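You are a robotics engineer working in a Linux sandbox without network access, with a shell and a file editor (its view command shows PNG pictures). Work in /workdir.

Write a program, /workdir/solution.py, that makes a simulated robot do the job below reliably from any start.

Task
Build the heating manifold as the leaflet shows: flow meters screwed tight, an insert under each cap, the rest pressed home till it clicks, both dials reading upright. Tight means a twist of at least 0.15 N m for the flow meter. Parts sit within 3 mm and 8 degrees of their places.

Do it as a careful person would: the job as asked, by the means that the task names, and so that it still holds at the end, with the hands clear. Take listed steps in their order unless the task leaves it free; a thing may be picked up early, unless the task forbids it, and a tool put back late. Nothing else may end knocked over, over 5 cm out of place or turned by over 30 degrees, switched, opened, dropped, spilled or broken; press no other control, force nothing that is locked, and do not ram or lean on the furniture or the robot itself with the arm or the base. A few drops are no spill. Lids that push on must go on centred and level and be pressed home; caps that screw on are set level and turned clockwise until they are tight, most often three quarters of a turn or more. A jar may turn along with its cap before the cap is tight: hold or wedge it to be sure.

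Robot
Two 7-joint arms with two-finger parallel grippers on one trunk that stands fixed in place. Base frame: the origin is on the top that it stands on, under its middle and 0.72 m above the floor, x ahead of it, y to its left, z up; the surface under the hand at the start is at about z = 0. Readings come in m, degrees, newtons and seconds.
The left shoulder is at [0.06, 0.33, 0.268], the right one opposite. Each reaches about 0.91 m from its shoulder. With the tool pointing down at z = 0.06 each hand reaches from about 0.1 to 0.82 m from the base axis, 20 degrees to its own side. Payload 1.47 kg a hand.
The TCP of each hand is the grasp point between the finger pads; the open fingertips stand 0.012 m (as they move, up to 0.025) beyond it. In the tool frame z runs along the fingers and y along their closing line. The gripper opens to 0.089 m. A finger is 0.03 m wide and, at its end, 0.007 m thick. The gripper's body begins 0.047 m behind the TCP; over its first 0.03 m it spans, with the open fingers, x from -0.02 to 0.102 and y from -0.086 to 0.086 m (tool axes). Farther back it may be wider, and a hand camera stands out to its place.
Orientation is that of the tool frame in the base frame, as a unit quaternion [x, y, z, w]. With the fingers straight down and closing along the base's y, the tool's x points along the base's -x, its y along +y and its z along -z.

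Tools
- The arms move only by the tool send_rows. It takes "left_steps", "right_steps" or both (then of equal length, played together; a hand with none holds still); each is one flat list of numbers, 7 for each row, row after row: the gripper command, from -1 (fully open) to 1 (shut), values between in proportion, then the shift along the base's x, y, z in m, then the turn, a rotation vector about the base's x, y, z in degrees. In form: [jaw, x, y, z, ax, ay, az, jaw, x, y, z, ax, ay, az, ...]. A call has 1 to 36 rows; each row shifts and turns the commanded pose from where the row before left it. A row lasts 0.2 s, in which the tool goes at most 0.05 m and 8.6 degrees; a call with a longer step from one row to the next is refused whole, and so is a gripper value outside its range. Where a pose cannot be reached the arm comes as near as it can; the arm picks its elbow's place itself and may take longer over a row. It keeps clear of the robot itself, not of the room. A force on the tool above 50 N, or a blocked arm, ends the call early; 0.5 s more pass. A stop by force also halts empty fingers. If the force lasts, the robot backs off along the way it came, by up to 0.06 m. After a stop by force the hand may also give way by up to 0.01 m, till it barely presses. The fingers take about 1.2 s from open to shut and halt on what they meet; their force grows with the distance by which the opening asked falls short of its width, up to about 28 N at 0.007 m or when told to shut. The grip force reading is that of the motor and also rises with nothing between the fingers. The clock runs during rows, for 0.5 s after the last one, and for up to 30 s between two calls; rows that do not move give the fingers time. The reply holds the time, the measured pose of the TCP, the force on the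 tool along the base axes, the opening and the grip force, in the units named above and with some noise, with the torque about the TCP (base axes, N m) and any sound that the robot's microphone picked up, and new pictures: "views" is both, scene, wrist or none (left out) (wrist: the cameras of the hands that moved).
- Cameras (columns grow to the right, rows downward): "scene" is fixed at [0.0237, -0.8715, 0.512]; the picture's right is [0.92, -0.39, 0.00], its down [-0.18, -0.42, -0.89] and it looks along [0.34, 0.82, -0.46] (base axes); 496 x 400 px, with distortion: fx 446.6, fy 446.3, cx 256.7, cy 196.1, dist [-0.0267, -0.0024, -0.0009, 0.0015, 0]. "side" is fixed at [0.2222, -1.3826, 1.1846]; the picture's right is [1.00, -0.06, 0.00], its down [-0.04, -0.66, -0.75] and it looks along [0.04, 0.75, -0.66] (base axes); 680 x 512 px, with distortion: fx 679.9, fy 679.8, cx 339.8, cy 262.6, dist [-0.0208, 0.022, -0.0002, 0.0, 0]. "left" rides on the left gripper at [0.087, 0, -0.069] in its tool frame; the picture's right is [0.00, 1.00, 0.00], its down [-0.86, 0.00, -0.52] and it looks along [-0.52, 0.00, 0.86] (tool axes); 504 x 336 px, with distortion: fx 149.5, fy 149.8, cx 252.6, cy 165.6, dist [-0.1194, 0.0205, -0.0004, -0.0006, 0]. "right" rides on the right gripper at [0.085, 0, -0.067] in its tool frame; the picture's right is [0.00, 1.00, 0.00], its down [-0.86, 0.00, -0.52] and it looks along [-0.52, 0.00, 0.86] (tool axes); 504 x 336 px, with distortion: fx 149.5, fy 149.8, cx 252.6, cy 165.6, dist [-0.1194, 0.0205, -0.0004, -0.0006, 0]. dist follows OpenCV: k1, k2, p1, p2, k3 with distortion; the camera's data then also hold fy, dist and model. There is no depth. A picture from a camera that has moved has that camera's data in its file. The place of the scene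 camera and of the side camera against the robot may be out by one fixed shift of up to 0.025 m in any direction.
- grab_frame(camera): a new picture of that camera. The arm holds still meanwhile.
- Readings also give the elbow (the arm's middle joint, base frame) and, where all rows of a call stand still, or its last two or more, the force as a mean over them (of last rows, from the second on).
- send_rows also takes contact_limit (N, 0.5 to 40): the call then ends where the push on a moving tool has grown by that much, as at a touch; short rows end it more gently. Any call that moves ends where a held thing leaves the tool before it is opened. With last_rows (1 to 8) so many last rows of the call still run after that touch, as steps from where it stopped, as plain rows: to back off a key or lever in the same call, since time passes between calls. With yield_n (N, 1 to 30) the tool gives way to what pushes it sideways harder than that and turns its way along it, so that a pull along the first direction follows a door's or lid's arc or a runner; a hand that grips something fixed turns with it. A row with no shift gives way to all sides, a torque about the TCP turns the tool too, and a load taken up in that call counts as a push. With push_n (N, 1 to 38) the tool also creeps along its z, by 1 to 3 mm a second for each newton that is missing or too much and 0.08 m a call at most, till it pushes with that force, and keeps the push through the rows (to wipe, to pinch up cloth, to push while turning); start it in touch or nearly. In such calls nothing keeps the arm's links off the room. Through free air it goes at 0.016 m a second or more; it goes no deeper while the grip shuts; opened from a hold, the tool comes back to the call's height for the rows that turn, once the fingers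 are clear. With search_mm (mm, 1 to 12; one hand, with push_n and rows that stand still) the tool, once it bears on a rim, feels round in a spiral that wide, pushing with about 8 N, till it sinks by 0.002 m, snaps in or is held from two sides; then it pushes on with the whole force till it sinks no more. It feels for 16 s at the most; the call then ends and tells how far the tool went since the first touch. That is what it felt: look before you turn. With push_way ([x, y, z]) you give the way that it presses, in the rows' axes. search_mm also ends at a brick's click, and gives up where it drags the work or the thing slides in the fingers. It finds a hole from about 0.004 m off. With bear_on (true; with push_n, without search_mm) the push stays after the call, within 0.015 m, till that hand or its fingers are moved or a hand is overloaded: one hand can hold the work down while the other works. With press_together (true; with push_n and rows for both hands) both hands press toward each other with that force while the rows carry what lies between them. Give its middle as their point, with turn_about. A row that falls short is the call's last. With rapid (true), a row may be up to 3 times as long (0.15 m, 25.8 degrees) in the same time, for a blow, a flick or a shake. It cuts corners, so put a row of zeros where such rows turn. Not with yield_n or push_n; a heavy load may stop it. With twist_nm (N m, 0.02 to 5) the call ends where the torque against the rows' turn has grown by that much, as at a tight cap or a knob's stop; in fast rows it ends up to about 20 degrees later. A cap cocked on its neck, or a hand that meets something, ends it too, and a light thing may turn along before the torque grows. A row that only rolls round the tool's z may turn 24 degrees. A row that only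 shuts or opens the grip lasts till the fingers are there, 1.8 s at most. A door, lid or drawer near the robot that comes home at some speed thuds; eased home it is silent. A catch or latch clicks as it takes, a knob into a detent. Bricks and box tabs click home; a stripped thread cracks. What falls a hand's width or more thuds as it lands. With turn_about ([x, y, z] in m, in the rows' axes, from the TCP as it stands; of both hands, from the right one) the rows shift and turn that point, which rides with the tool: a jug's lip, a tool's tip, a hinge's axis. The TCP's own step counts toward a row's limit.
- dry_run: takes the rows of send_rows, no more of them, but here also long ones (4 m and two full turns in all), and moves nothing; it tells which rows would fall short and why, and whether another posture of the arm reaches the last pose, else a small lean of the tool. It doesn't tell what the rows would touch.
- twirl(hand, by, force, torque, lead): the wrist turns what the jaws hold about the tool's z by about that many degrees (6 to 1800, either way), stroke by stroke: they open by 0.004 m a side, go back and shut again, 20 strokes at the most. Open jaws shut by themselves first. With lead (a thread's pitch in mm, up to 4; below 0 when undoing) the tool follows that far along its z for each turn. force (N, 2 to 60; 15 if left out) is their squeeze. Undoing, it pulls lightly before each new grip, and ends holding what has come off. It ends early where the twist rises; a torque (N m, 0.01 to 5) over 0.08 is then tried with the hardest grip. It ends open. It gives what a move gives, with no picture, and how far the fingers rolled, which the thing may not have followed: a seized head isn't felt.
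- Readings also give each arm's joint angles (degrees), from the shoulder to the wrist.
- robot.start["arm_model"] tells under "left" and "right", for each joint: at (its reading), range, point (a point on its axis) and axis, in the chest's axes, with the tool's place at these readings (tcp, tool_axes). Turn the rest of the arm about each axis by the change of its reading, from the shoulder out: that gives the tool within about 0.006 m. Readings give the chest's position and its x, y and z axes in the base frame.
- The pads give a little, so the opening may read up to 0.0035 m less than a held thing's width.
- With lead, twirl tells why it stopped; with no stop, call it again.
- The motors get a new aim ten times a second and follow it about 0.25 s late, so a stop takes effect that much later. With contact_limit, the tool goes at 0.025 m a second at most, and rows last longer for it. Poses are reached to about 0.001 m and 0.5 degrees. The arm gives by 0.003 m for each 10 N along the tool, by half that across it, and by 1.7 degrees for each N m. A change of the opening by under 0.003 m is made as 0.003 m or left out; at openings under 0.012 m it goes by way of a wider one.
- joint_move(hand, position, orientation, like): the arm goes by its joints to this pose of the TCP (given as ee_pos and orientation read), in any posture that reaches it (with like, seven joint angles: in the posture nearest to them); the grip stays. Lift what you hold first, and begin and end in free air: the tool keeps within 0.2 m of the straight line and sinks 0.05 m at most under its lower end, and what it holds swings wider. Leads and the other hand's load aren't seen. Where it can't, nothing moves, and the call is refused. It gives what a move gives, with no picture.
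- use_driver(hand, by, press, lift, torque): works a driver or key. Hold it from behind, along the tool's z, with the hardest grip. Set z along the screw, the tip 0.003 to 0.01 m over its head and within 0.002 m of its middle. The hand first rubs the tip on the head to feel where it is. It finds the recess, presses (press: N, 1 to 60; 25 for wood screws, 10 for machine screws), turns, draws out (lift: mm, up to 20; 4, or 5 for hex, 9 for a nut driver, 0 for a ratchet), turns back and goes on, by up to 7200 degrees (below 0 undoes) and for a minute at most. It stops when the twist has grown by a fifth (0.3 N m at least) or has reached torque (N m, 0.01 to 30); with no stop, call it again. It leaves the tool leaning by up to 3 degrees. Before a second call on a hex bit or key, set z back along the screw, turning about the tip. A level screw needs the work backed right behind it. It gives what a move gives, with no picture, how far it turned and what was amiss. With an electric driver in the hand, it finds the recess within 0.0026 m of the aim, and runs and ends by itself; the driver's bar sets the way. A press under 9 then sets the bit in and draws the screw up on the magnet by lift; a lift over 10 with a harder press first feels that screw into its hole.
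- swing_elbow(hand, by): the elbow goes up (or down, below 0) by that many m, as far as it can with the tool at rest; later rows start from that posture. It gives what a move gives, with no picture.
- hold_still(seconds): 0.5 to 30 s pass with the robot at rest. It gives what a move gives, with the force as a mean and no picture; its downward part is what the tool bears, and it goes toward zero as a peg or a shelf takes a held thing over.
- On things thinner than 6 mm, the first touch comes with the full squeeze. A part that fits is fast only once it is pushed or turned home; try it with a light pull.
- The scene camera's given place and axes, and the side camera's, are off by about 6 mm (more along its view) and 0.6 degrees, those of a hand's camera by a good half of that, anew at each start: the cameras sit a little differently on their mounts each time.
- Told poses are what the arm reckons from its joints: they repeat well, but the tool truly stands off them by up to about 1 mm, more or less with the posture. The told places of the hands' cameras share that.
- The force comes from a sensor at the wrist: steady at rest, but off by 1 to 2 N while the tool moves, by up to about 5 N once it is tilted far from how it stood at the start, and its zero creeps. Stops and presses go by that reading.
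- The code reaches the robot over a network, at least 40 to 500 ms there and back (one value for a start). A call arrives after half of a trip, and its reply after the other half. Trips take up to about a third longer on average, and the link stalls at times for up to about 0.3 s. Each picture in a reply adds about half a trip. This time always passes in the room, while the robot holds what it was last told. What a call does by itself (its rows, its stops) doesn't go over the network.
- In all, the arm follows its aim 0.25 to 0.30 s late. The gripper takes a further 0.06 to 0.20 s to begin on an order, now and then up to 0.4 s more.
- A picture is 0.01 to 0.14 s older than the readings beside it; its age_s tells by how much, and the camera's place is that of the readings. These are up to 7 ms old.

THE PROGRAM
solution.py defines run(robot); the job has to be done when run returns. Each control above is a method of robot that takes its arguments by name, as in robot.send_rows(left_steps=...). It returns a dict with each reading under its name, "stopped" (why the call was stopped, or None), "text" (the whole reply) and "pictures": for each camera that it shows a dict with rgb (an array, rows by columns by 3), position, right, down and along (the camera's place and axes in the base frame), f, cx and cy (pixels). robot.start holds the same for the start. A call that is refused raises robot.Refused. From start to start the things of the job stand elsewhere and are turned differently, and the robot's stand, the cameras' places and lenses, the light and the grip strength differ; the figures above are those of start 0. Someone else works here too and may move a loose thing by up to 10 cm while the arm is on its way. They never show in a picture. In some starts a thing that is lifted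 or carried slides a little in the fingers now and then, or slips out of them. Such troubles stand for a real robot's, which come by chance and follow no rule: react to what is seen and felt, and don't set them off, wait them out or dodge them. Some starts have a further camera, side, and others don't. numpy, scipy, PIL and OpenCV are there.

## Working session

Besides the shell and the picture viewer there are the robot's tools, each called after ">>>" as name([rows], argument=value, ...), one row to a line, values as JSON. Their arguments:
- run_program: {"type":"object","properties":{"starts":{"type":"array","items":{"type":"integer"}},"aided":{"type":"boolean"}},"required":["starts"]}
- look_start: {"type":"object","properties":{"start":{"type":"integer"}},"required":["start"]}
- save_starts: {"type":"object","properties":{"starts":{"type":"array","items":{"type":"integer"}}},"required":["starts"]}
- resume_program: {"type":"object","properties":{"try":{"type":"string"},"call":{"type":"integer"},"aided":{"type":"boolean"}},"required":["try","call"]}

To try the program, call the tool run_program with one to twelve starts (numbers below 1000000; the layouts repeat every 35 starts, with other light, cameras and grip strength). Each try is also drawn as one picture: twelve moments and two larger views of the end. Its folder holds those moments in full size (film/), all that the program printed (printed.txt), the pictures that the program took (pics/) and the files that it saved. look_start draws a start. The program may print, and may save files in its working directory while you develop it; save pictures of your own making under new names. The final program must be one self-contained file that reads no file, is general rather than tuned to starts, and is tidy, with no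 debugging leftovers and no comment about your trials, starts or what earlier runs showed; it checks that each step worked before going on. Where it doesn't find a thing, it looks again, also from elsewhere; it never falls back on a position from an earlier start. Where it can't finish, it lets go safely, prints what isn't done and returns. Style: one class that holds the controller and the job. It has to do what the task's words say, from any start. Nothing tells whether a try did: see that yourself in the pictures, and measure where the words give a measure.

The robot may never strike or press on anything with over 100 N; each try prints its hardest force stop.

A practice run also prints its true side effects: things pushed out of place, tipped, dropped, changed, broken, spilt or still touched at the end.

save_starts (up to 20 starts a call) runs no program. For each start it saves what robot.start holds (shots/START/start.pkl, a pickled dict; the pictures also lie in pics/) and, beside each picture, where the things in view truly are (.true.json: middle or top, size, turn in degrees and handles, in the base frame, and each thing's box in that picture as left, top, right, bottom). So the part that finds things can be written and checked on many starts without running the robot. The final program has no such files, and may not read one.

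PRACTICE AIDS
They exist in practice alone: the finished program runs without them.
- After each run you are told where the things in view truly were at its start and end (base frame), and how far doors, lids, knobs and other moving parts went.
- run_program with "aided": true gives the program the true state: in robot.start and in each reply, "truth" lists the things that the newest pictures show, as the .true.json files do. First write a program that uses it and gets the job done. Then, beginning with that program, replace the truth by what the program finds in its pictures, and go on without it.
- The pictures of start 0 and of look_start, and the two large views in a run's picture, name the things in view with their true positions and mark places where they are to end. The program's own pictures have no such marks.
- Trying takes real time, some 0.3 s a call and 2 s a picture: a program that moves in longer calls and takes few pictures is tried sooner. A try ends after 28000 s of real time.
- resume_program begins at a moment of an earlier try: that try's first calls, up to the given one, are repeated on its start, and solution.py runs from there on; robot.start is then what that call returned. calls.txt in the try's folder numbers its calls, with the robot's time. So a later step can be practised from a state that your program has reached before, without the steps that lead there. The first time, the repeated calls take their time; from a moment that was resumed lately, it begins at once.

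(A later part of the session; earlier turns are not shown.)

```bash
cd /workdir/src; sed -n 22,36p b_arm.py; echo ......; cat c_see.py d_fit.py
```

```text
        upper, fore = PIVOTS[3], PIVOTS[4] - PIVOTS[3]
        flange = pose[:3, :3] @ self.turn(2, 180 - side * q7)
        span = pose[:3, 3] - flange @ (TOOL_POINT - PIVOTS[5]) - SHOULDER * (1, side, 1)
        with np.errstate(invalid='ignore'):
            bend = ((span ** 2).sum(1) - upper @ upper - fore @ fore) / np.sqrt(4 * (upper @ upper) * (fore @ fore))
            q4 = np.degrees(np.arccos(bend) + np.arctan2(upper[0], upper[2]) - np.arctan2(fore[0], fore[2]))
            in_fore = self.turn(1, -q4) @ upper + fore
            in_flange = np.einsum('ni,nij->nj', span, flange)
            q6 = np.degrees(np.arctan2(-in_flange[:, 0], in_flange[:, 2])
                            + wrist_way * np.arccos(in_fore[:, 2] / np.hypot(in_flange[:, 0], in_flange[:, 2])))
            wrist = flange @ self.turn(1, -q6)
            in_wrist = np.einsum('ni,nij->nj', span, wrist) * np.sign(in_fore[:, :1])
            q5 = np.degrees(np.arctan2(-in_wrist[:, 1], in_wrist[:, 0]))
            arm = wrist @ self.turn(2, -q5) @ self.turn(1, -q4)
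            q2 = shoulder_way * np.degrees(np.arccos(arm[:, 2, 2]))
......
    # ---------------------------------------------------------------- cameras

    def make_view(self, hand, picture):
        """A hand camera's picture, balanced on the gripper's grey body, with its camera's data."""
        rgb = picture['rgb'].astype(np.float32)
        grey = np.median(rgb[-30:-5, 190:320].reshape(-1, 3), axis=0)
        gain = grey.mean() / grey
        rgb = np.minimum(rgb * gain, 255 * gain.min())
        view = Record(hand=hand, rgb=cv2.GaussianBlur(rgb, (0, 0), 0.6), tool=self.tool(hand), width=self.opening(hand),
                      position=np.array(picture['position'], float),
                      axes=np.array([picture[key] for key in ('right', 'down', 'along')], float),
                      focal=np.array([picture['f'], picture.get('fy', picture['f'])]),
                      centre=np.array([picture['cx'], picture['cy']]), dist=np.array(picture['dist'], float))
        view.free = self.finger_mask(view)
        return view

    def take_view(self, hand):
        reply = self.robot.grab_frame(camera=hand)
        self.truth = reply.get('truth')  #D
        self.log('view', hand)  #D
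        return self.make_view(hand, reply['pictures'][hand])

    def camera(self, view):
        """The true place and axes of a view's camera."""
        error = self.mount[view.hand]
        return view.position + error[:3] @ view.axes, cv2.Rodrigues(error[3:])[0] @ view.axes

    def project(self, view, points):
        origin, axes = self.camera(view)
        seen = (np.asarray(points) - origin) @ axes.T
        depth = np.maximum(seen[..., 2], 0.2 * np.linalg.norm(seen, axis=-1))
        x, y = seen[..., 0] / depth, seen[..., 1] / depth
        k1, k2, p1, p2, k3 = view.dist
        r2 = x * x + y * y
        gain = 1 + r2 * (k1 + r2 * (k2 + r2 * k3))
        bent = [x * gain + 2 * p1 * x * y + p2 * (r2 + 2 * x * x), y * gain + p1 * (r2 + 2 * y * y) + 2 * p2 * x * y]
        return np.stack(bent, -1) * view.focal + view.centre

    def sample(self, view, image, points):
        """An image's values where these points of the room show in it; zero outside."""
        at = self.project(view, points).astype(np.float32)
        return cv2.remap(image, at[..., 0], at[..., 1], cv2.INTER_LINEAR)

    @staticmethod
    def plane(xs, ys, z):
        return np.stack(np.meshgrid(xs, ys, [z], indexing='ij'), -1)[:, :, 0]

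    @staticmethod
    def bench_mask(view):
        red, green, blue = cv2.split(cv2.GaussianBlur(view.rgb, (0, 0), 1.0))
        mask = ((green > 1.06 * np.maximum(red, blue)) & (green > 25)).astype(np.float32)
        return cv2.morphologyEx(mask, cv2.MORPH_OPEN, np.ones((5, 5), np.uint8)) * view.free

    def note_bench(self, view):
        """Adds the green bench that a view shows to the map; the wall and the leaflet stand where it ends."""
        self.bench |= self.sample(view, self.bench_mask(view), self.plane(self.bench_x, self.bench_y, 0)) > 0.5
        self.left_edge = self.bench_y[self.bench.sum(0) > 15].max(initial=0.47)
        around = self.plane(np.arange(-18, 19) * BENCH_CELL, np.arange(-46, 47) * BENCH_CELL, 0)
        within = (self.bench_x > 0.4) & (self.bench_x < 0.65)
        astray = 0 if self.manifold is None else 2 * np.maximum(np.abs(self.bench_y - self.manifold[1, 3]) - 0.1, 0)
        best = 0.3
        for yaw in range(-16, 17, 2):
            x, y, _ = np.moveaxis(around @ self.turn(2, yaw), -1, 0)
            front, behind = ((np.abs(y) < LEAFLET_HALF) & (np.abs(x - middle) < 0.015) for middle in (-0.015, 0.015))
            score = cv2.filter2D(self.bench.astype(np.float32), -1, front / front.sum() - 2 * behind / behind.sum())
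            score = score[within] - astray
            i, j = np.unravel_index(score.argmax(), score.shape)
            if score[i, j] > best:
                best, self.leaflet = score[i, j], self.pose(self.bench_x[within][i], self.bench_y[j], 0, yaw)

    def spot_manifold(self, views):
        """The rough pose of the manifold: where the two rows of brass ports show best."""
        cell = 0.003
        xs, ys = np.arange(0.1, 0.6, cell), np.arange(-0.6, 0.7, cell)
        radius = np.hypot(*np.mgrid[-10:11, -10:11]) * cell
        inner, outer = radius < 0.014, (radius > 0.018) & (radius < 0.026)
        kernel = (inner / inner.sum() - outer / outer.sum()).astype(np.float32)
        spots = 0
        for view in views:
            red, green, blue = cv2.split(view.rgb)
            brass = np.clip((np.minimum(red, 1.3 * green) - blue) / (view.rgb.max(2) + 15), 0, 1)
            brass[FREE_ROWS:] = 0
            spots = np.maximum(spots, cv2.filter2D(self.sample(view, brass, self.plane(xs, ys, 0.07)), -1, kernel))
        best, pose = 0, None
        for yaw in range(-15, 16):
            shifts = self.apply(self.pose(yaw=yaw), [(x, y, 0) for x in (-BAR, BAR) for y in PORTS]) / cell
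            score = np.mean([cv2.warpAffine(spots, np.float32([[1, 0, -dy], [0, 1, -dx]]), spots.shape[::-1])
                             for dx, dy, _ in shifts], axis=0)
            i, j = np.unravel_index(score.argmax(), score.shape)
            if score[i, j] > best:
                best, pose = score[i, j], self.pose(xs[i], ys[j], 0, yaw)
        return pose

    def viewpoints(self, hand, spot, height):
        """Poses and postures from which a hand's camera looks down on a spot, the handiest first."""
        room, tool = self.room(hand), self.carried_balls(hand)
        found = []
        for yaw in range(0, 360, 30):
            point = spot[:2] + 0.02 * self.turn(2, yaw)[:2, 0]
            point = np.clip(point, (0.18, -1), (0.45, self.left_edge - 0.11))
            for side, nearest, farthest in ((-MIRROR[hand], 0.22, 2), (MIRROR[hand], 0.28, 0.62)):
                base = SHOULDER[:2] * (1, side)
                reach = np.linalg.norm(point - base)
                point = base + (point - base) * np.clip(reach, nearest, farthest) / reach
            pose = self.pose(*point, height, yaw, 180)
            joints, cost = self.postures(hand, pose)
            if not len(joints):
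                continue
            joints = joints[cost.argmin()]
            behind = (spot[:2] - point) @ pose[:2, 0]
            off = np.linalg.norm(spot[:2] - point) + 2 * max(-0.04 - behind, 0)
            if self.clearance(hand, joints, room, tool)[0] > 0.025:
                effort = cost.min() + 0.1 * np.linalg.norm(joints - self.joints(hand))
                found.append(Record(pose=pose, joints=joints, yaw=yaw, off=off, cost=effort + 400 * off))
        return sorted(found, key=lambda option: option.cost)

    def look_at(self, hand, spot, height=0.2, unlike=()):
        """A view of a spot from above, turned away from the given earlier views."""
        self.take_over(hand)
        options = self.viewpoints(hand, np.asarray(spot), height)
        for option in options:
            apart = [abs((option.yaw - self.yaw(view.tool) + 180) % 360 - 180) for view in unlike]
            option.cost += 2 * max(90 - min(apart, default=90), 0)
        for option in sorted(options, key=lambda option: option.cost)[:4]:
            if self.travel(hand, option.joints, option.pose):
                return self.take_view(hand)
        return None

    # ---------------------------------------------------------------- fitting outlines

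    def finger_mask(self, view):
        """The pixels that the gripper leaves free."""
        free = np.ones(view.rgb.shape[:2], np.uint8)
        points = self.tool_balls(view.width)[:FINGER_BALLS, :3]
        for side in (-1, 1):
            finger = points[side * points[:, 1] > 0]
            for piece in (finger[finger[:, 2] > -0.02], finger[finger[:, 2] < -0.01]):
                at = self.project(view, self.apply(view.tool, piece))
                cv2.fillConvexPoly(free, cv2.convexHull(at.round().astype(np.int32)), 0)
        free[FREE_ROWS:] = free[:3] = 0
        free[:, :20] = free[:, -20:] = 0
        return cv2.erode(free, np.ones((5, 5), np.uint8))

    def in_sight(self, view, points, cover):
        """Which points show in a view: clear of the gripper, and not behind the given columns."""
        column, row = self.project(view, points).round().astype(int).T
        clear = view.free[np.clip(row, 0, view.free.shape[0] - 1), np.clip(column, 0, view.free.shape[1] - 1)] > 0
        if cover is None or not len(points):
            return clear
        rays = self.camera(view)[0] - points
        rays /= np.linalg.norm(rays, axis=1, keepdims=True)
        along = points[:, None] + rays[:, None] * np.arange(0.006, 0.13, 0.008)[:, None]
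        near = cover[np.linalg.norm(cover[:, :2] - points[0, :2], axis=1) < 0.15 + cover[:, 3:5].max(1)]
        return clear & np.all(self.column_gaps(near, along.reshape(-1, 3)).reshape(len(points), -1) > 0.001, axis=1)

    def outline(self, view, shape, pose, cover=None):
        """Points on the visible outline of each coloured piece, with their pixels and outward directions."""
        origin = self.camera(view)[0]
        hulls = []
        for piece in shape:
            points = self.apply(pose, piece.points)
            at = self.project(view, points)
            corners = cv2.convexHull(at.astype(np.float32), returnPoints=False).ravel()
            side = np.roll(at[corners], -1, 0) - at[corners]
            length = np.linalg.norm(side, axis=1) + 1e-9
            hulls.append(Record(piece=piece, points=piece.points[corners], at=at[corners], length=length,
                                out=side[:, ::-1] * (1, -1) / length[:, None], far=np.linalg.norm(points.mean(0) - origin)))
        found = []
        for hull in hulls:
            if not hull.piece.traced:
                continue
            run = np.r_[0, np.cumsum(hull.length)]
            steps = np.linspace(0, run[-1], int(np.clip(run[-1] / 2, 12, 60)), endpoint=False) + 0.3
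            k = np.minimum(np.searchsorted(run, steps, 'right') - 1, len(hull.length) - 1)
            share = ((steps - run[k]) / hull.length[k])[:, None]
            points = hull.points[k] * (1 - share) + np.roll(hull.points, -1, 0)[k] * share
            at = self.project(view, self.apply(pose, points))
            keep = self.in_sight(view, self.apply(pose, points), cover)
            for other in hulls:
                merged = other.piece.traced and other.piece.colour == hull.piece.colour
                if keep.any() and other is not hull and (merged or other.far < hull.far):
                    keep &= ((at[:, None] - other.at) * other.out).sum(2).max(1) > 0.7
            if keep.any():
                found.append((hull.piece.colour, points[keep], at[keep], hull.out[k][keep]))
        return found

    def edges(self, view, shape, pose, reach, cover):
        """For each outline point, the colour's edge next to it. Rows: the point, the edge, its direction, its weight."""
        steps = np.arange(-reach - 1, reach + 1.01, 0.5)
        rows = [np.zeros((0, 8))]
        for colour, points, at, out in self.outline(view, shape, pose, cover):
            line = (at[:, None] + out[:, None] * steps[:, None]).astype(np.float32)
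            rgb = cv2.remap(view.rgb, line[..., 0], line[..., 1], cv2.INTER_LINEAR, borderMode=cv2.BORDER_REPLICATE)
            level = rgb.max(2) + 15
            by_hue = colour == 'gilt' or reach > 2 and colour in ('brass', 'red', 'blue')
            value = rgb @ TINT[colour] - 1.5 * (colour == 'grey') * np.ptp(rgb, axis=2)
            value *= 100 / (level if by_hue else level.mean(1, keepdims=True))
            fall = value[:, :-4] - value[:, 4:]
            k = np.clip(fall.argmax(1), 1, fall.shape[1] - 2)
            before, peak, after = (fall[np.arange(len(k)), k + d] for d in (-1, 0, 1))
            shift = steps[k + 2] + 0.25 * np.clip((after - before) / (2 * peak - before - after + 1e-6), -1, 1)
            weight = (peak >= np.maximum(before, after)) * (peak > 5) * np.clip(peak / 15, 0, 1)
            rows.append(np.c_[points, at + out * shift[:, None], out, weight])
        return np.concatenate(rows)

    def fit(self, views, shape, pose_of, spread, cover=None, reaches=(4, 3, 2, 1.5, 1.5), trust=0.3):
        """Fits the numbers that pose_of takes, each from zero, to the views.

        Returns them, the share of the outline that lies on an edge, and the count of outline points.
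        """
        def misfit(numbers):
            pose = pose_of(numbers)
            return np.concatenate([((self.project(view, self.apply(pose, rows[:, :3])) - rows[:, 3:5]) * rows[:, 5:7]).sum(1)
                                   for view, rows in zip(views, found)])

        scaled = np.zeros(len(spread))
        for reach in reaches:
            found = [self.edges(view, shape, pose_of(scaled * spread), reach, cover) for view in views]
            weight = np.concatenate(found)[:, 7]
            for _ in range(3):
                off = misfit(scaled * spread)
                slopes = np.array([misfit((scaled + 0.01 * unit) * spread) - off for unit in np.eye(len(spread))]) / 0.01
                weighted = slopes * weight ** 2 / (1 + (3 * off / reach) ** 2)
                scaled -= np.linalg.solve(weighted @ slopes.T + trust * np.eye(len(spread)), weighted @ off + trust * scaled)
        on_edge = (np.abs(misfit(scaled * spread)) < 1.0) & (weight > 0)
        return scaled * spread, on_edge.sum() / max(len(on_edge), 1), len(on_edge)

    def calibrate(self, views):
        """Fits the manifold's pose and the cameras' mounts together, to views of the empty ports; gives the fit's share."""
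        rough = self.manifold

        def pose_of(numbers):
            self.mount = {'right': numbers[3:9], 'left': numbers[9:]}
            return rough @ self.pose(*numbers[:2], 0, numbers[2])

        spread = np.r_[0.01, 0.01, 2.0, np.tile([0.003, 0.003, 0.006, 0.007, 0.007, 0.007], 2)]
        numbers, share, count = self.fit(views, self.brass_shape(), pose_of, spread, None, (9, 7, 5, 3, 2, 1.5, 1.5), 10)
        self.manifold = pose_of(numbers)
        self.log('calibrated', share, count, self.manifold[:2, 3], self.yaw(self.manifold), self.mount)  #D
        return share
```

```bash
cd /workdir/src; cat e_find.py e_stray.py
```

```text
    # ---------------------------------------------------------------- finding the parts

    @staticmethod
    def colour_maps(view):
        """For each colour, how surely each free pixel has it."""
        red, green, blue = cv2.split(view.rgb)
        level = view.rgb.max(2) + 5
        hue = {colour: view.rgb @ np.float32(TINT[colour]) / level for colour in ('red', 'blue', 'gilt')}
        maps = {'red': np.minimum(hue['red'] / 0.15 + 0.2, (blue / (green + 5) - 0.65) / 0.1),
                'blue': (hue['blue'] - 0.12) / 0.2,
                'gilt': np.minimum((hue['gilt'] - 0.17) / 0.12, (red - 0.95 * green) / level / 0.05),
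                'white': 1.4 - 10 * np.ptp(view.rgb, axis=2) / level,
                'wood': np.minimum((red - 1.08 * green) / level / 0.05, (green - 1.06 * blue) / level / 0.05)}
        return {colour: np.clip(value, 0, 1) * view.free for colour, value in maps.items()}

    @staticmethod
    def ring_mean(image, inner, outer):
        """The mean of a map of the bench over a ring around each of its cells."""
        span = int(outer / CELL) + 1
        radius = np.hypot(*np.mgrid[-span:span + 1, -span:span + 1]) * CELL
        kernel = ((radius >= inner) & (radius <= outer)).astype(np.float32)
        return cv2.filter2D(image, -1, kernel / kernel.sum())

    def note_blocks(self, view, wood, window):
        """Brings the map of the wooden blocks up to date: wood shows both at their top's height and at their foot's."""
        wood = wood * (cv2.dilate(self.paint(view, self.known_pieces()), np.ones((7, 7), np.uint8)) == 0)
        planes = [self.plane(self.cells_x, self.cells_y[window], z) for z in (0, BLOCK_TOP)]
        bench, cells = self.bench_mask(view), self.wood[:, window]
        cells[np.min([self.sample(view, wood, plane) for plane in planes], axis=0) > 0.5] = 1
        cells[np.max([self.sample(view, bench, plane) for plane in planes], axis=0) > 0.5] = 0
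        solid = cv2.morphologyEx(self.wood, cv2.MORPH_OPEN, np.ones((3, 3), np.uint8))
        solid = cv2.morphologyEx(solid, cv2.MORPH_CLOSE, np.ones((7, 7), np.uint8))
        self.blocks = []
        for contour in cv2.findContours(solid, cv2.RETR_EXTERNAL, cv2.CHAIN_APPROX_SIMPLE)[0]:
            (i, j), (a, b), yaw = cv2.minAreaRect(np.ascontiguousarray(contour[:, 0, ::-1]))
            if min(a, b) * CELL > 0.04 and cv2.contourArea(contour) * CELL ** 2 > 0.002:
                self.blocks.append((self.cells_x[0] + i * CELL, self.cells_y[0] + j * CELL, yaw,
                                    (a + 2) * CELL / 2, (b + 2) * CELL / 2, 0, BLOCK_TOP))

    def on_block(self, point, within):
        return bool(self.blocks) and self.column_gaps(np.array(self.blocks), point[None] * (1, 1, 0)).min() < within

    def guesses(self, view, maps, xs, ys):
        """Places where a part may stand, from the colours at the height of its top."""
        def level(colour, z):
            return self.sample(view, maps[colour], self.plane(xs, ys, z))

        mean = self.ring_mean
        gilt, vent, face = level('gilt', 0.033), level('white', 0.058), level('white', 0.04)
        scores = {('cap', 'blue'): mean(level('blue', 0.016), 0, 0.019),
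                  ('flow meter', 'red'): mean(level('red', 0.041), 0, 0.015),
                  ('valve insert', None): 1.5 * (mean(gilt, 0, 0.011) - mean(gilt, 0.016, 0.022)),
                  ('air vent', None): mean(vent, 0, 0.016) - 0.5 * mean(vent, 0.022, 0.028)}
        for colour in ('red', 'blue'):
            scores['handle', colour] = 2 * mean(level(colour, 0.012), 0, 0.016)
            scores['thermometer', colour] = np.minimum(mean(face, 0, 0.017), 8 * mean(level(colour, 0.038), 0.016, 0.023))
        for (kind, colour), score in scores.items():
            score = cv2.GaussianBlur(score, (0, 0), 1.5)
            peaks = np.argwhere((score > 0.25) & (score == cv2.dilate(score, np.ones((13, 13), np.uint8))))
            for i, j in peaks[np.argsort(-score[tuple(peaks.T)])][:12]:
                yaw = 0
                if kind == 'handle':
                    around = np.arange(-0.03, 0.0301, CELL)
                    patch = self.sample(view, maps[colour], self.plane(xs[i] + around, ys[j] + around, 0.014))
                    moments = cv2.moments(patch * (np.hypot(around, around[:, None]) < 0.03))
                    yaw = -np.degrees(np.arctan2(2 * moments['mu11'], moments['mu20'] - moments['mu02'])) / 2
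                yield kind, colour, self.pose(xs[i], ys[j], KINDS[kind].rest, yaw)

    def cover(self, without=None):
        """The columns that may hide something from a camera."""
        columns = BASES + self.columns(self.steel_shape() + self.brass_shape(), self.manifold)
        for part in self.parts:
            if part.fitted and part is not without:
                columns += self.columns(part.shape, part.pose)
        return np.array(columns)

    def measure(self, view, kind, colour, guess, cover, expected=False):
        """Fits a part that stands near a guessed pose; None where its outline isn't there."""
        shape = self.shape(kind, colour)
        spread = (0.004, 0.004, 8.0 if kind == 'handle' else 0.0)
        numbers, share, count = self.fit([view], shape, lambda n: guess @ self.pose(n[0], n[1], 0, n[2]), spread, cover)
        pose = guess @ self.pose(numbers[0], numbers[1], 0, numbers[2])
        if share < (0.56 if count > 45 else 0.66) - 0.13 * expected or count < 16 or np.hypot(*numbers[:2]) > 0.012:
            return None
        distance = np.linalg.norm(pose[:3, 3] - view.position)
        if kind == 'thermometer' and distance < 0.24:
            pose = pose @ self.pose(yaw=self.dial_turn(view, pose))
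        return Record(kind=kind, colour=colour, shape=shape, pose=pose, tilt=0, fitted=False, astray=False, share=share,
                      count=count, view=view, distance=distance, failures=[])

    def dial_turn(self, view, pose):
        """How far a dial's face is turned from the given pose, by the marks on it; zero where they don't show."""
        cell, half = 0.0005, 40
        around = np.arange(-half, half + 1) * cell
        grey = self.sample(view, view.rgb.mean(2), self.apply(pose, self.plane(around, around, 0.034)))
        face = (np.hypot(around, around[:, None]) < 0.0145).astype(np.float32)
        paper = cv2.GaussianBlur(grey * face, (0, 0), 5) / (cv2.GaussianBlur(face, (0, 0), 5) + 1e-6)
        ink = cv2.GaussianBlur(face * (1 - grey / (paper + 1)), (0, 0), 1.5)
        angle, radius, darkness = DIAL_MARKS.T
        turns = np.arange(-180.0, 180.0)
        marks = (self.turn(2, turns[:, None] + angle)[..., :2, 0] * radius[:, None] / cell + half).astype(np.float32)
        score = np.max([cv2.remap(ink, marks[..., 1] + j, marks[..., 0] + i, cv2.INTER_LINEAR) @ darkness
                        for i, j in product(range(-4, 5), repeat=2)], axis=0)
        best = turns[score.argmax()]
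        rival = score[np.abs((turns - best + 180) % 360 - 180) > 25].max()
        self.log('marks', best, score.max(), rival / score.max())  #D
        return best if score.max() > 0.3 and rival < 0.92 * score.max() else 0.0

    def find_parts(self, view):
        """The loose parts that a view shows."""
        window = np.abs(self.cells_y - view.tool[1, 3]) < 0.28
        window = slice(window.argmax(), window.argmax() + window.sum())
        maps, cover = self.colour_maps(view), self.cover()
        self.note_blocks(view, maps['wood'], window)
        found = [self.measure(view, part.kind, part.colour, part.pose, cover, True) for part in self.loose()
                 if np.linalg.norm(part.pose[:3, 3] - view.position) < 0.35]
        known = [part.pose[:2, 3] for part in found if part and part.share > 0.8]
        for kind, colour, guess in self.guesses(view, maps, self.cells_x, self.cells_y[window]):
            foot = guess[None, :3, 3] * (1, 1, 0)
            if self.on_block(foot[0], 0.002) != (KINDS[kind].rest > 0) \
                    or any(np.linalg.norm(foot[0, :2] - place) < 0.02 for place in known):
                continue
            if self.leaflet_gaps(foot)[0] > -0.015 and self.column_gaps(cover, foot + 0.04 * UP).min() > 0.002:
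                found.append(self.measure(view, kind, colour, guess, cover))
        parts = []
        for part in sorted(filter(None, found), key=lambda part: -part.share * np.sqrt(part.count)):
            if all(np.linalg.norm(part.pose[:2, 3] - other.pose[:2, 3]) > 0.022 for other in parts):
                parts.append(part)
        return parts

    def loose(self, job=None):
        """The parts that lie ready, or only those for one job."""
        return [part for part in self.parts if not (part.fitted or part.astray or part is self.held)
                and (job is None or (part.kind, part.colour) == (job.kind, job.colour))]

    def shown(self, view, part, cover):
        """The share of a part that nothing hides from a view."""
        return self.in_sight(view, self.part_balls(part, part.pose)[:, :3], cover).mean()

    def notice(self, view):
        """Brings the list of loose parts up to date with a view."""
        self.note_bench(view)
        found, cover = self.find_parts(view), self.cover()
        for stray in (part for part in self.parts if part.astray):
            found = [new for new in found if np.linalg.norm(new.pose[:2, 3] - stray.pose[:2, 3]) > 0.04]
        for part in self.loose():
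            match = next((new for new in found if np.linalg.norm(new.pose[:2, 3] - part.pose[:2, 3]) < 0.015), None)
            if match:
                found = [new for new in found if new is not match]
                moved = np.linalg.norm(match.pose[:2, 3] - part.pose[:2, 3]) > 0.006
                if moved or match.distance < max(part.distance, 0.24):
                    vars(part).update(vars(match), failures=part.failures)
            elif np.linalg.norm(part.pose[:3, 3] - view.position) < 0.3 \
                    and self.shown(view, part, cover) > 0.9:
                self.log('gone', part.kind, part.colour, part.pose[:3, 3])  #D
                self.forget(part)
        for part in found:  #D
            self.log('new', part.kind, part.colour, part.pose[:3, 3], round(part.share, 2), part.count)  #D
        self.parts += found

    def forget(self, part):
        self.parts = [other for other in self.parts if other is not part]

    # ---------------------------------------------------------------- finding a fallen part

    def paint(self, view, pieces):
        """The hue that these pieces, each with its pose, give each pixel of a view."""
        canvas, origin = np.zeros_like(view.free), self.camera(view)[0]
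        placed = [(HUES[piece.colour], self.apply(pose, piece.points)) for piece, pose in pieces]
        for hue, points in sorted(placed, key=lambda piece: -np.linalg.norm(piece[1].mean(0) - origin)):
            cv2.fillConvexPoly(canvas, cv2.convexHull(self.project(view, points).round().astype(np.int32)), hue)
        return canvas

    def known_pieces(self):
        """All that is known to stand on the bench, piece by piece, with the poses."""
        stripes = [self.box(colour, (x + side, x + side), (y - 0.04, y + 0.04), (0.04, 0.052))
                   for colour, x in (('red', BAR), ('blue', -BAR)) for side in (-0.017, 0.017) for y in PORTS]
        outlets = [self.disc('brass', 0.0115, 0.004, 0.029, x, y) for x in (-BAR, BAR) for y in PORTS]
        feet = [self.disc('grey', radius + 0.008, 0, min(top, 0.1), x, y) for x, y, *_, radius, top in BASES + TRUNK]
        things = [(part.shape, part.pose) for part in self.parts]
        things += [(self.steel_shape(7) + self.brass_shape() + stripes + outlets, self.manifold), (feet, np.eye(4))]
        if self.leaflet is not None:
            sheet = self.box('white', (0, 0.01), LEAFLET_HALF * np.linspace(-1, 1, 9), np.linspace(0, LEAFLET_HEIGHT, 7))
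            things.append(([sheet], self.leaflet @ self.pose(pitch=LEAFLET_LEAN)))
        return [(piece, pose) for shape, pose in things for piece in shape]

    def note_evidence(self, view, shape):
        """Rates for each hue how far a pixel speaks for a stray part or against it; what is known counts as nothing."""
        maps, level, light = self.colour_maps(view), view.rgb.max(2) + 5, view.rgb @ np.float32((0.3, 0.6, 0.1))
        green = np.clip(((view.rgb[..., 1] - view.rgb[..., 0]) / level - 0.025) / 0.04, 0, 1 - maps['blue'])
        ground = np.maximum(green, maps['wood'] * (1 - maps['gilt']))
        ground_light = cv2.GaussianBlur(light * ground, (0, 0), 15) / (cv2.GaussianBlur(ground, (0, 0), 15) + 1e-6)
        shade = np.clip((0.6 - light / (ground_light + 1)) / 0.2, 0, 1)
        grey = 1 - np.max([ground, shade, maps['red'], maps['blue'], maps['gilt']], axis=0)
        hues = np.array([0 * light, maps['red'], maps['blue'], maps['gilt'], grey, self.dips(level) * (1 - ground)])
        known, own = self.known_pieces(), HUES[shape[0].colour]
        view.open = view.free * (self.paint(view, known) == 0)
        steel = self.paint(view, [(piece, self.manifold) for piece in self.steel_shape(7)]) > 0  # it mirrors the bench
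        view.evidence = (hues - (1 - hues) * np.maximum(ground * ~steel, 0.5 * view.open)) * view.free
        for hue in range(1, HUES['black']):
            alike = self.paint(view, [(piece, pose) for piece, pose in known if hue in (HUES[piece.colour], HUES['grey'])])
            view.evidence[hue] = np.minimum(view.evidence[hue], cv2.dilate(alike, np.ones((7, 7), np.uint8)) == 0)
        # A hollow is darker than the part all round it. It weighs most, for it alone tells which way up a part is.
        hollow = 3 * np.minimum(view.evidence[HUES['black']], self.dips(level, view.evidence[own] > 0.9))
        view.evidence[0], view.evidence[HUES['black']] = 0, hollow
        view.patches = view.evidence[own].clip(0)
        view.evidence[own] -= hollow.clip(0, 2) * (own != HUES['grey'])

    @staticmethod
    def dips(level, mask=1):
        """How surely each pixel is darker than those of the mask that enclose it."""
        rim = cv2.morphologyEx(level * mask, cv2.MORPH_CLOSE, cv2.getStructuringElement(cv2.MORPH_ELLIPSE, (35, 35)))
        return np.clip((0.8 - level / (rim + 1)) / 0.2, 0, 1)

    def likeness(self, views, shape, pose):
        """How many pixels speak for a part in this pose, less those against it; and how many could."""
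        score = area = 0
        for view in views:
            canvas = self.paint(view, [(piece, pose) for piece in shape])
            x, y, width, height = cv2.boundingRect(canvas)
            window = np.s_[..., max(y - 4, 0):y + height + 4, max(x - 4, 0):x + width + 4]
            hues, evidence = canvas[window], view.evidence[window]
            around = (cv2.dilate(hues, np.ones((7, 7), np.uint8)) > 0) & (hues == 0)
            score += np.take_along_axis(evidence, hues[None], 0).sum()
            score -= view.patches[window][around].sum()
            area += np.where(view.open[window], 1, 0.3)[hues > 0].sum()
        return score, area

    def lying(self, shape, x, y, z, yaw, tilt):
        """The pose of a part with the middle of its main piece at a point."""
        return self.pose(x, y, z, yaw, tilt) @ self.pose(*-shape[0].points.mean(0))

    def lying_height(self, shape, tilt):
        """How high the middle of a part's main piece is above what it lies on."""
        return -min(self.apply(self.lying(shape, 0, 0, 0, 0, tilt), piece.points)[:, 2].min() for piece in shape)

    def stray_spots(self, views, middle, reach, heights, least=0.06):
        """The places at which the views show a patch of a part's main colour that nothing explains, the likeliest first."""
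        around = np.arange(-reach, reach, CELL)
        grid = np.array([self.plane(middle[0] + around, middle[1] + around, z) for z in heights])
        scores = np.zeros(grid.shape[:3])
        for view, (level, plane) in product(views, enumerate(grid)):
            patches = self.sample(view, view.patches, plane)
            scores[level] += cv2.GaussianBlur(patches, (0, 0), 5) - 2 * self.ring_mean(patches, 0.032, 0.044) - plane[0, 0, 2]
        for _ in range(3):
            spot = grid.reshape(-1, 3)[scores.argmax()]
            if scores.max() > least and self.leaflet_gaps(spot[None])[0] > 0:
                self.best = scores.max()  #D
                yield spot
            scores[np.linalg.norm(grid[..., :2] - spot[:2], axis=3) < 0.04] = 0

    def fit_stray(self, views, kind, colour, spot):
        """How a part lies whose main piece is near a spot; None where the views don't bear that out."""
        shape, steepest = self.shape(kind, colour), max(KINDS[kind].tilts) + 25

        def rated(numbers):
            numbers = *numbers[:4], np.clip(numbers[4], -steepest, steepest)
            return self.likeness(views, shape, self.lying(shape, *numbers))[0], *numbers

        def improved(best, spread):
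            for shrink in np.linspace(1, 0.1, 100):
                best = max(best, rated(best[1:] + shrink * self.dice.normal(0, spread) * (self.dice.random(5) < 0.6)))
            return best

        def fitted(point, tilts, spread):
            for _ in range(2):
                turns = [rated((*point, yaw, tilt)) for yaw in ALL_ROUND for tilt in tilts]
                rival = max(turn for turn in turns if np.cos(np.radians(turn[4] - max(turns)[4])) < 0.4)
                best = max(improved(turn, spread) for turn in (max(turns), rival))
                point = best[1:4]
            return best

        rests = [(tilt, 0) for tilt in KINDS[kind].tilts]
        if spot[2] > KINDS[kind].seat:
            rests += [(0, KINDS[kind].seat + KINDS[kind].catch)]
        elif self.on_block(spot, 0.01):
            rests += [(tilt, BLOCK_TOP) for tilt in KINDS[kind].tilts] + [(0, KINDS[kind].rest)]
        fits = [fitted((*spot[:2], support + self.lying_height(shape, tilt)), [tilt], (0.004, 0.004, 0, 15, 0))
                for tilt, support in rests]
        plain = odd = max(fits)
        if self.column_gaps(self.room(self.active).columns, spot[None] * (1, 1, 0)).min() < 0.03:  # it may lean on something
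            spread = (0.003, 0.003, 0.004, 12, 12)
            odd = max(improved(plain, spread), fitted(spot, range(0, steepest, 30), spread))
        score, *middle, yaw, tilt = odd if odd[0] > 1.15 * plain[0] else plain
        tilt = (tilt + 180) % 360 - 180
        pose = self.lying(shape, *middle, yaw + 180 * (tilt < 0), abs(tilt))
        share = score / max(self.likeness(views, shape, pose)[1], 1)
        self.log('stray', kind, np.array(plain[1:4]), np.array(plain[4:]), round(float(plain[0])), np.array(odd[1:4]), np.array(odd[4:]), round(float(odd[0])), float(share))  #D
        self.info = (plain, odd, sorted(fits), share)  #D
        if share < 0.3:
            return None
        return Record(kind=kind, colour=colour, shape=shape, pose=pose, tilt=abs(tilt) if abs(tilt) > 6 else 0, fitted=False,
                      astray=True, view=None, distance=1)

    def examine(self, kind, colour, spot, views):
        """Looks at a spot from close by and from two sides; gives the fallen part that lies there, if any."""
        close = []
        for height in (0.125, 0.125, 0.17, 0.17, 0.21, 0.21):
            if len(close) < 2:
                close += filter(None, [self.view_of(spot, height, close)])
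        for view in close:
            self.note_evidence(view, self.shape(kind, colour))
        views = views + close
        for middle in self.stray_spots(views, spot, 0.06, np.arange(0.01, 0.11, 0.008)):
            return self.fit_stray(views, kind, colour, middle) if len(views) > 1 else None
        return None

    def find_stray(self, kind, colour, spot):
        """Looks for a fallen part, from a spot on outwards."""
        places = self.plane((0.2, 0.42), np.arange(-0.7, min(self.left_edge, 0.8), 0.2), 0).reshape(-1, 3)
        views, examined = [], []
        for place in [spot, spot, *sorted(places, key=lambda place: np.linalg.norm(place - spot))]:
            view = self.view_of(place, 0.2, views[-1:])
            if view is None:
                continue
            views.append(view)
            self.note_bench(view)
            self.note_evidence(view, self.shape(kind, colour))
            least = 0.06 if len(views) == 2 else 0.18
            for patch in self.stray_spots([view], view.tool[:3, 3], 0.25, [0.02], least):
                if any(np.linalg.norm(patch - old) < 0.04 for old in examined):
                    continue
                self.log('patch', patch, float(self.best))  #D
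                examined.append(patch)
                part = self.examine(kind, colour, patch, [view])
                if part:
                    return part
        return None
```

```bash
cd /workdir/src; sed -n 1,330p f_job.py
```

```text
    # ---------------------------------------------------------------- planning grasps

    def grasp(self, grip, yaw, lean=0, offset=0.0):
        """The tool's pose on an upright part, with the part's axis this far along the fingers' width."""
        pose, tip = self.pose(yaw=yaw, pitch=180 + lean), self.fingertip(grip.width)
        pose[:3, 3] = -pose[:3, :3] @ (offset, 0, tip - 0.006)
        corners = self.apply(pose, [(-FINGER_HALF, 0, tip), (FINGER_HALF, 0, tip)])
        return self.shifted(pose, UP * (grip.tip - corners[:, 2].min()))

    def styles(self, grips):
        """The ways to lean and shift these grips so that the fingers still cover enough of the part, the plainest first."""
        styles = []
        for grip in grips:
            for lean, offset in product(range(-grip.lean, grip.lean + 1, 15), grip.offsets):
                edge = self.apply(self.grasp(grip, 0, lean, offset), (offset, 0, self.fingertip(grip.width)))
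                if grip.top - edge[2] > 0.0042:
                    price = 1.5 * abs(lean) + 4000 * (abs(offset) - abs(grip.offsets[0])) + 20 * grips.index(grip)
                    styles.append(Record(grip=grip, lean=lean, offset=offset, price=price))
        return sorted(styles, key=lambda style: style.price)

    def station(self, hand, pose, width, room, load, least_lift):
        """How an arm gets straight down to a pose from free air above it, and at what cost; None where it can't."""
        tool = self.tool_balls(width)
        placed = self.moved_balls(pose, tool)
        shaft = [placed[FINGER_BALLS:] + (0, 0, lift, 0.008) for lift in np.arange(0.04, 0.21 - pose[2, 3], 0.04)]
        gaps = self.gaps(room, np.concatenate([placed] + shaft)).min(0)
        if gaps.min() < 0.0005:
            return None
        crowding = ((np.maximum(0.008 - gaps, 0) / 0.001) ** 2).sum()
        hover = self.free_above(pose, np.r_[tool, load], room, least_lift)
        joints, cost = self.postures(hand, pose)
        options = []
        for flipped in (False, True):
            family = np.flatnonzero((np.abs(joints[:, 4]) > 90) == flipped)
            if not len(family):
                continue
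            best = family[cost[family].argmin()]
            above = self.posture_near(hand, hover, joints[best])
            if above is None or np.abs(above - joints[best]).max() > 45:
                continue
            balls = self.arm_balls(hand, [joints[best], above])
            gap = min(self.gaps(room, balls[:, :12], False).min(), self.gaps(room, balls[:, 12:]).min())
            if gap > 0.008:
                effort = cost[best] + 30 * flipped + 1000 * max(0.03 - gap, 0) + 0.3 * np.abs(above - joints[best]).max()
                options.append(Record(hand=hand, pose=pose, hover=hover, joints=above, width=width, cost=crowding + effort))
        return min(options, key=lambda option: option.cost, default=None)

    def free_above(self, pose, balls, room, least_lift):
        """The lowest pose straight above this one at which the gripper is well clear of everything."""
        for lift in np.arange(least_lift, 0.13, 0.01):
            if self.gaps(room, self.moved_balls(self.shifted(pose, lift * UP), balls), False)[:, :-3].min() > 0.012:
                break
        return self.shifted(pose, lift * UP)

    def place_options(self, hand, job, part, hold, grip):
        """The stations at which a hand that holds a part like this can seat it."""
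        room, turns = self.room(hand, part), job.turns or np.array(ALL_ROUND) - self.yaw(job.seat @ np.linalg.inv(hold))
        poses = [job.seat @ self.pose(yaw=turn, pitch=job.tilt) @ np.linalg.inv(hold) for turn in turns]
        stations = [self.station(hand, pose, grip.width + 0.009, room, self.part_balls(part, hold), job.travel + 0.02)
                    for pose in poses]
        return [self.burden(station, job.failures) for station in stations if station]

    def burden(self, station, failures):
        """Makes a station dearer for each like one that has failed."""
        for hand, pose in failures:
            if hand == station.hand:
                station.cost += 15 + 60 * (pose[:3, 2] @ station.pose[:3, 2] > 0.99) * (pose[:3, 0] @ station.pose[:3, 0] > 0.5) \
                    + 300 * self.alike(pose, station.pose, 0.02, 10)
        return station

    def pick_options(self, hand, part, style):
        """The stations at which a hand can take a part in this style."""
        room = self.room(hand, part)
        stand = part.pose if part.kind == 'handle' else self.pose(*part.pose[:3, 3])
        for yaw in style.grip.yaws:
            pose = stand @ self.grasp(style.grip, yaw, style.lean, style.offset)
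            for spare, price in ((0.012, 0), (0.007, 60)):
                station = self.station(hand, pose, style.grip.width + spare, room, np.zeros((0, 4)), 0.055)
                if station:
                    there = self.alike(self.tool(hand), station.hover, 0.015, 8)
                    station.cost += style.price + price + 25 * (hand != self.active) + 15 * (not there) \
                        + 0.05 * np.linalg.norm(station.joints - self.joints(hand))
                    yield Record(**vars(self.burden(station, part.failures)), part=part, grip=style.grip, there=there)
                    break

    def plan_pick(self, job, parts):
        """The best grasp on one of these parts, among those that can also seat it."""
        best = None
        for style in self.styles([GRIPS[job.kind]] + BLADE_GRIPS * (job.kind == 'handle' and not job.fitting)):
            if best and style.price > best.cost - 25:
                break
            for hand in MIRROR:
                places = None
                for part in parts:
                    if np.linalg.norm(part.pose[:2, 3] - SHOULDER[:2] * (1, MIRROR[hand])) > 0.72 + 0.004 * abs(style.lean):
                        continue
                    for plan in self.pick_options(hand, part, style):
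                        if best and plan.cost > best.cost:
                            continue
                        if places is None or job.kind in KEYED:
                            places = self.place_options(hand, job, part, np.linalg.inv(plan.pose) @ part.pose, style.grip)
                        plan.cost += min((place.cost + 0.05 * np.linalg.norm(place.joints - plan.joints)
                                          for place in places), default=np.inf)
                        if plan.cost < (best.cost if best else np.inf):
                            best = plan
                            best.style = (style.grip.width, round(self.yaw(plan.pose)), style.lean, style.offset)  #D
        return best

    def rescue_grasps(self, part, job):
        """The ways to hold a fallen part that keep the gripper off the bench, both here and at a job's tilt."""
        height = self.lying_height(part.shape, part.tilt)
        now, then = self.lying(part.shape, 0, 0, height, 0, part.tilt), self.pose(z=job.seat[2, 3], pitch=job.tilt)
        points = self.apply(now, np.concatenate([piece.points for piece in part.shape]))
        tilting, grasps = abs(job.tilt - part.tilt) > 1, []
        for yaw in (0, 180) if tilting or self.stands_round(part) else ALL_ROUND:
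            across = points @ self.turn(2, yaw)[:, 1]
            grip = Record(width=np.ptp(across))
            closed = grip.width if yaw % 180 == 0 else GRIPS[part.kind].width
            balls, skew = self.tool_balls(closed), abs((yaw + 90) % 180 - 90)
            for lean, offset, depth in product(range(-75, 76, 15), (*OFFSETS, -0.014, 0.014, -0.018, 0.018), (0.008, 0.004, 0.001)):
                hold = self.pose(offset, -across.min() - grip.width / 2, self.fingertip(closed) - depth) \
                    @ np.linalg.inv(self.pose(0, 0, height, yaw, 180 + lean)) @ now
                tools = [pose @ np.linalg.inv(hold) for pose in (now, then)]
                gaps = np.array([(self.apply(tool, balls[:, :3])[:, 2] - balls[:, 3]).min() for tool in tools])
                if gaps.min() > 0.0008:
                    price = 150 * sum(1 + tool[2, 2] for tool in tools) + 3000 * abs(offset) - 7000 * depth \
                        + 8000 * np.maximum(0.004 - gaps, 0).sum() + min(skew, 45)
                    grasps.append(Record(grip=grip, hold=hold, price=price, style=(yaw, lean, offset, depth)))
        return sorted(grasps, key=lambda grasp: grasp.price)

    @staticmethod
    def stands_round(part):
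        """Whether a part looks the same from all sides."""
        return part.tilt % 180 == 0 and part.kind != 'handle'

    def plan_rescue(self, part, jobs):
        """The best grasp on a fallen part with which one of these like jobs can lay it down."""
        middle, plans = self.apply(part.pose, part.shape[0].points.mean(0)), []
        headings = range(0, 360, 30) if self.stands_round(part) else [self.yaw(part.pose)]
        rooms = {hand: self.room(hand, part) for hand in MIRROR}
        for grasp, hand in product(self.rescue_grasps(part, jobs[0]), MIRROR):
            if len(plans) >= 8:
                break
            poses = [self.lying(part.shape, *middle, yaw, part.tilt) @ np.linalg.inv(grasp.hold) for yaw in headings]
            picks = [self.station(hand, pose, grasp.grip.width + 0.01, rooms[hand], np.zeros((0, 4)), 0.055) for pose in poses]
            pick = min((self.burden(pick, part.failures) for pick in picks if pick), key=lambda pick: pick.cost, default=None)
            for job in jobs if pick else []:
                places = self.place_options(hand, job, part, grasp.hold, grasp.grip)
                if places:
                    pick.cost += grasp.price + min(place.cost for place in places)
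                    plans.append(Record(**vars(pick), **vars(grasp), part=part, job=job))
                    break
        return min(plans, key=lambda plan: plan.cost, default=None)

    def plan_next_rescue(self, part):
        """The plan that lays a fallen part on a free spot as upright as one grip allows."""
        # A part without a stem rights itself from a tilt near one in which it can lie.
        slants = (0,) if KINDS[part.kind].rest else (0, 25, 45)
        tilts = [rest + slant for rest in KINDS[part.kind].tilts if rest < part.tilt - 20 for slant in slants[:2 + rest // 90]]
        return next(filter(None, (self.plan_rescue(part, list(self.free_spots(part, tilt))) for tilt in tilts + [part.tilt])), None)

    def way_out(self, hand, part):
        """The sideways shift after which a gripped part rises clear of the manifold."""
        columns = np.array(self.columns(self.steel_shape(), self.manifold))
        outline = self.apply(part.pose, np.concatenate([piece.points for piece in part.shape])) + 0.009 * UP
        room, tool = self.room(hand, part), self.moved_balls(self.tool(hand), self.tool_balls(self.opening(hand)))
        best, least = np.zeros(3), min(self.gaps(room, tool).min(), 0.002) - 0.0005
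        for distance in np.arange(0.002, 0.03, 0.002):
            gap = self.column_gaps(columns, outline + best).min()
            if gap > (0.002 if KINDS[part.kind].rest else 0.007):
                break
            for shift in distance * self.turn(2, ALL_ROUND)[:, :, 0]:
                wider = self.column_gaps(columns, outline + shift).min()
                if wider > gap and self.gaps(room, tool + (*shift[:2], 0.002, 0)).min() > least:
                    best, gap = shift, wider
        return best

    # ---------------------------------------------------------------- the job

    def locate(self, overviews):
        """Takes close views of the manifold that these views show; tells whether both cameras could be calibrated on it."""
        for view in overviews:
            self.note_bench(view)
        self.manifold, views = self.spot_manifold(overviews), []
        if self.manifold is None:
            return False
        for hand in MIRROR:
            own = []
            for y, height in ((-0.22, 0.2), (-0.05, 0.135), (0.05, 0.15), (0.22, 0.2)):
                own += filter(None, [self.look_at(hand, self.apply(self.manifold, (0, y, 0)), height, own[-2:])])
            views += own
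        for view in views:
            self.note_bench(view)
        if not views or self.calibrate(views) < 0.6:
            self.manifold, self.mount = None, {hand: np.zeros(6) for hand in MIRROR}
            return False
        for view in views:
            self.notice(view)
        return True

    def survey(self):
        """Finds the manifold, from other places too if the first pictures don't show it."""
        for hand in MIRROR:
            self.set_jaws(hand, FULL_OPENING)
        overviews = [self.first_views[hand] for hand in MIRROR]
        for y in (0.15, -0.15, 0.35, -0.35):
            if self.locate(overviews):
                return
            overviews = overviews[-1:] + list(filter(None, [self.look_at('left' if y > 0 else 'right', (0.3, y, 0), 0.33)]))
        raise RuntimeError('the manifold was not found')

    def search(self, job, height=0.2):
        """Looks over the bench until all the parts that this job and its like still need are found."""
        needed = sum(not other.done for other in self.jobs if (other.kind, other.colour) == (job.kind, job.colour))
        side = 1 if job.kind in ('flow meter', 'valve insert') else -1
        for x, y in SEARCH_SPOTS:
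            if len(self.loose(job)) >= needed:
                return
            view = self.view_of(self.apply(self.manifold, (x, side * y, 0)), height)
            if view:
                self.notice(view)

    def view_of(self, spot, height, unlike=()):
        """A view of a spot by the hand that gets there best."""
        def awkward(hand):
            reach = np.linalg.norm(spot[:2] - SHOULDER[:2] * (1, MIRROR[hand]))
            return max(reach - 0.6, 0.2 - reach, 0) + 0.02 * (hand != self.active)

        return next(filter(None, (self.look_at(hand, spot, height, unlike) for hand in sorted(MIRROR, key=awkward))), None)

    def holds(self, hand, grip):
        return -0.005 < self.opening(hand) - grip.width < 0.003

    def approach(self, job):
        """Brings a hand above a part for the job and measures the part from there; gives the grasp's plan."""
        plan = self.plan_pick(job, self.loose(job))
        for _ in range(5):
            if plan is None:
                return None
            hand, part = plan.hand, plan.part
            self.log('plan', hand, part.kind, part.pose[:3, 3], plan.style, round(plan.cost), plan.joints)  #D
            self.take_over(hand)
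            self.set_jaws(hand, plan.width)
            if self.travel(hand, plan.joints, plan.hover):
                view = self.take_view(hand)
                self.notice(view)
                self.check(part, 'hover')  #D
                if part.view is view:
                    width, plan = plan.width, self.plan_pick(job, [part])
                    if plan and plan.there and plan.width == width:
                        return plan
                    continue
                if part.failures:
                    self.forget(part)
            part.failures.append((hand, plan.pose))
            plan = self.plan_pick(job, self.loose(job))
        return None

    def still_there(self, hand, part):
        """Looks at a part between the open fingers: whether it is where it was, and if so, where exactly."""
        view, cover = self.take_view(hand), self.cover()
        seen = self.measure(view, part.kind, part.colour, part.pose, cover, True)
        if seen is None:
            return bool(part.failures) or self.shown(view, part, cover) < 0.6
        self.log('low', (seen.pose - part.pose)[:3, 3] @ view.tool[:3, :3] * 1000, seen.share, seen.count, self.yaw(seen.pose))  #D
        self.check(seen, 'low')  #D
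        shift = self.difference(seen.pose, part.pose)[0]
        if np.linalg.norm(shift) > 0.005:
            return False
        part.pose = self.shifted(seen.pose, shift / 2)
        return True

    def fetch(self, job):
        """Picks up a part for the job, and tells whether a hand holds it."""
        plan = self.approach(job)
        if plan and not self.take(plan):
            self.notice(self.take_view(plan.hand))
        return self.held is not None

    def take(self, plan):
        """Goes down from above a part, grips it and raises it into free air; tells whether that worked."""
        hand, part = plan.hand, plan.part
        above = self.shifted(plan.pose, UP * (self.tool(hand)[2, 3] - plan.pose[2, 3]))
        ready = self.glide(hand, [above, plan.pose], 0.005, True, contact_limit=6) and (part.astray or self.still_there(hand, part))
        part.failures.append((hand, plan.pose))
        if ready:
            self.set_jaws(hand, 0)
            part.grip = Record(width=max(self.opening(hand) + 0.001, 0.008)) if part.astray else plan.grip
            if self.holds(hand, part.grip):
                part.hold = plan.hold if part.astray else np.linalg.inv(self.tool(hand)) @ part.pose
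                self.lift(hand, part)
                return True
            self.set_jaws(hand, plan.width)
        self.log('MISSED')  #D
        self.glide(hand, [above], 0.012)
        return False

    def lift(self, hand, part):
        """Raises a gripped part into free air."""
        part.hold[1, 3] *= part.astray
        aside = self.shifted(self.tool(hand), self.way_out(hand, part) + 0.002 * UP)
        self.held = part
        self.glide(hand, [aside, self.free_above(aside, self.carried_balls(hand), self.room(hand), 0.04)], 0.012)

    def check_hold(self, hand):
        """Measures how far the part has slid down or tipped between the fingers, and how a dial has turned."""
        part, view = self.held, self.take_view(hand)
        start, across = view.tool @ part.hold, view.tool[:3, 1]
        pads = view.tool @ self.pose(z=self.fingertip(part.grip.width) - 0.006)

        def pose_of(numbers):
            tipped = pads @ self.pose(pitch=tilt + numbers[2]) @ np.linalg.inv(pads) @ start
            return self.shifted(tipped, numbers[0] * across + numbers[1] * UP)

        self.check(Record(kind=part.kind, pose=start), 'held')  #D
        best = 0.55
        for tilt in (0, -20, 20, -40, 40, -60, 60) if part.kind == 'handle' else (0,):
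            spread = (0.001, 0.004, 6.0 * (part.kind == 'handle'))
            numbers, share, count = self.fit([view], part.shape, pose_of, spread, None, (6, 4, 3, 2, 1.5, 1.5))
            self.log('hold', tilt, numbers * (1000, 1000, 1), share, count)  #D
            if share > best:
                turn = self.dial_turn(view, pose_of(numbers)) if part.kind == 'thermometer' else 0
                pose = pose_of((0, min(numbers[1], 0), numbers[2] * (abs(tilt + numbers[2]) > 4)))
                best, part.hold = share, np.linalg.inv(view.tool) @ pose @ self.pose(yaw=turn)
            if best > 0.8:
                break

    def carry(self, hand, job):
        """Brings the held part above its place; gives the station there and the tool's pose with the part seated."""
        part = self.held
```

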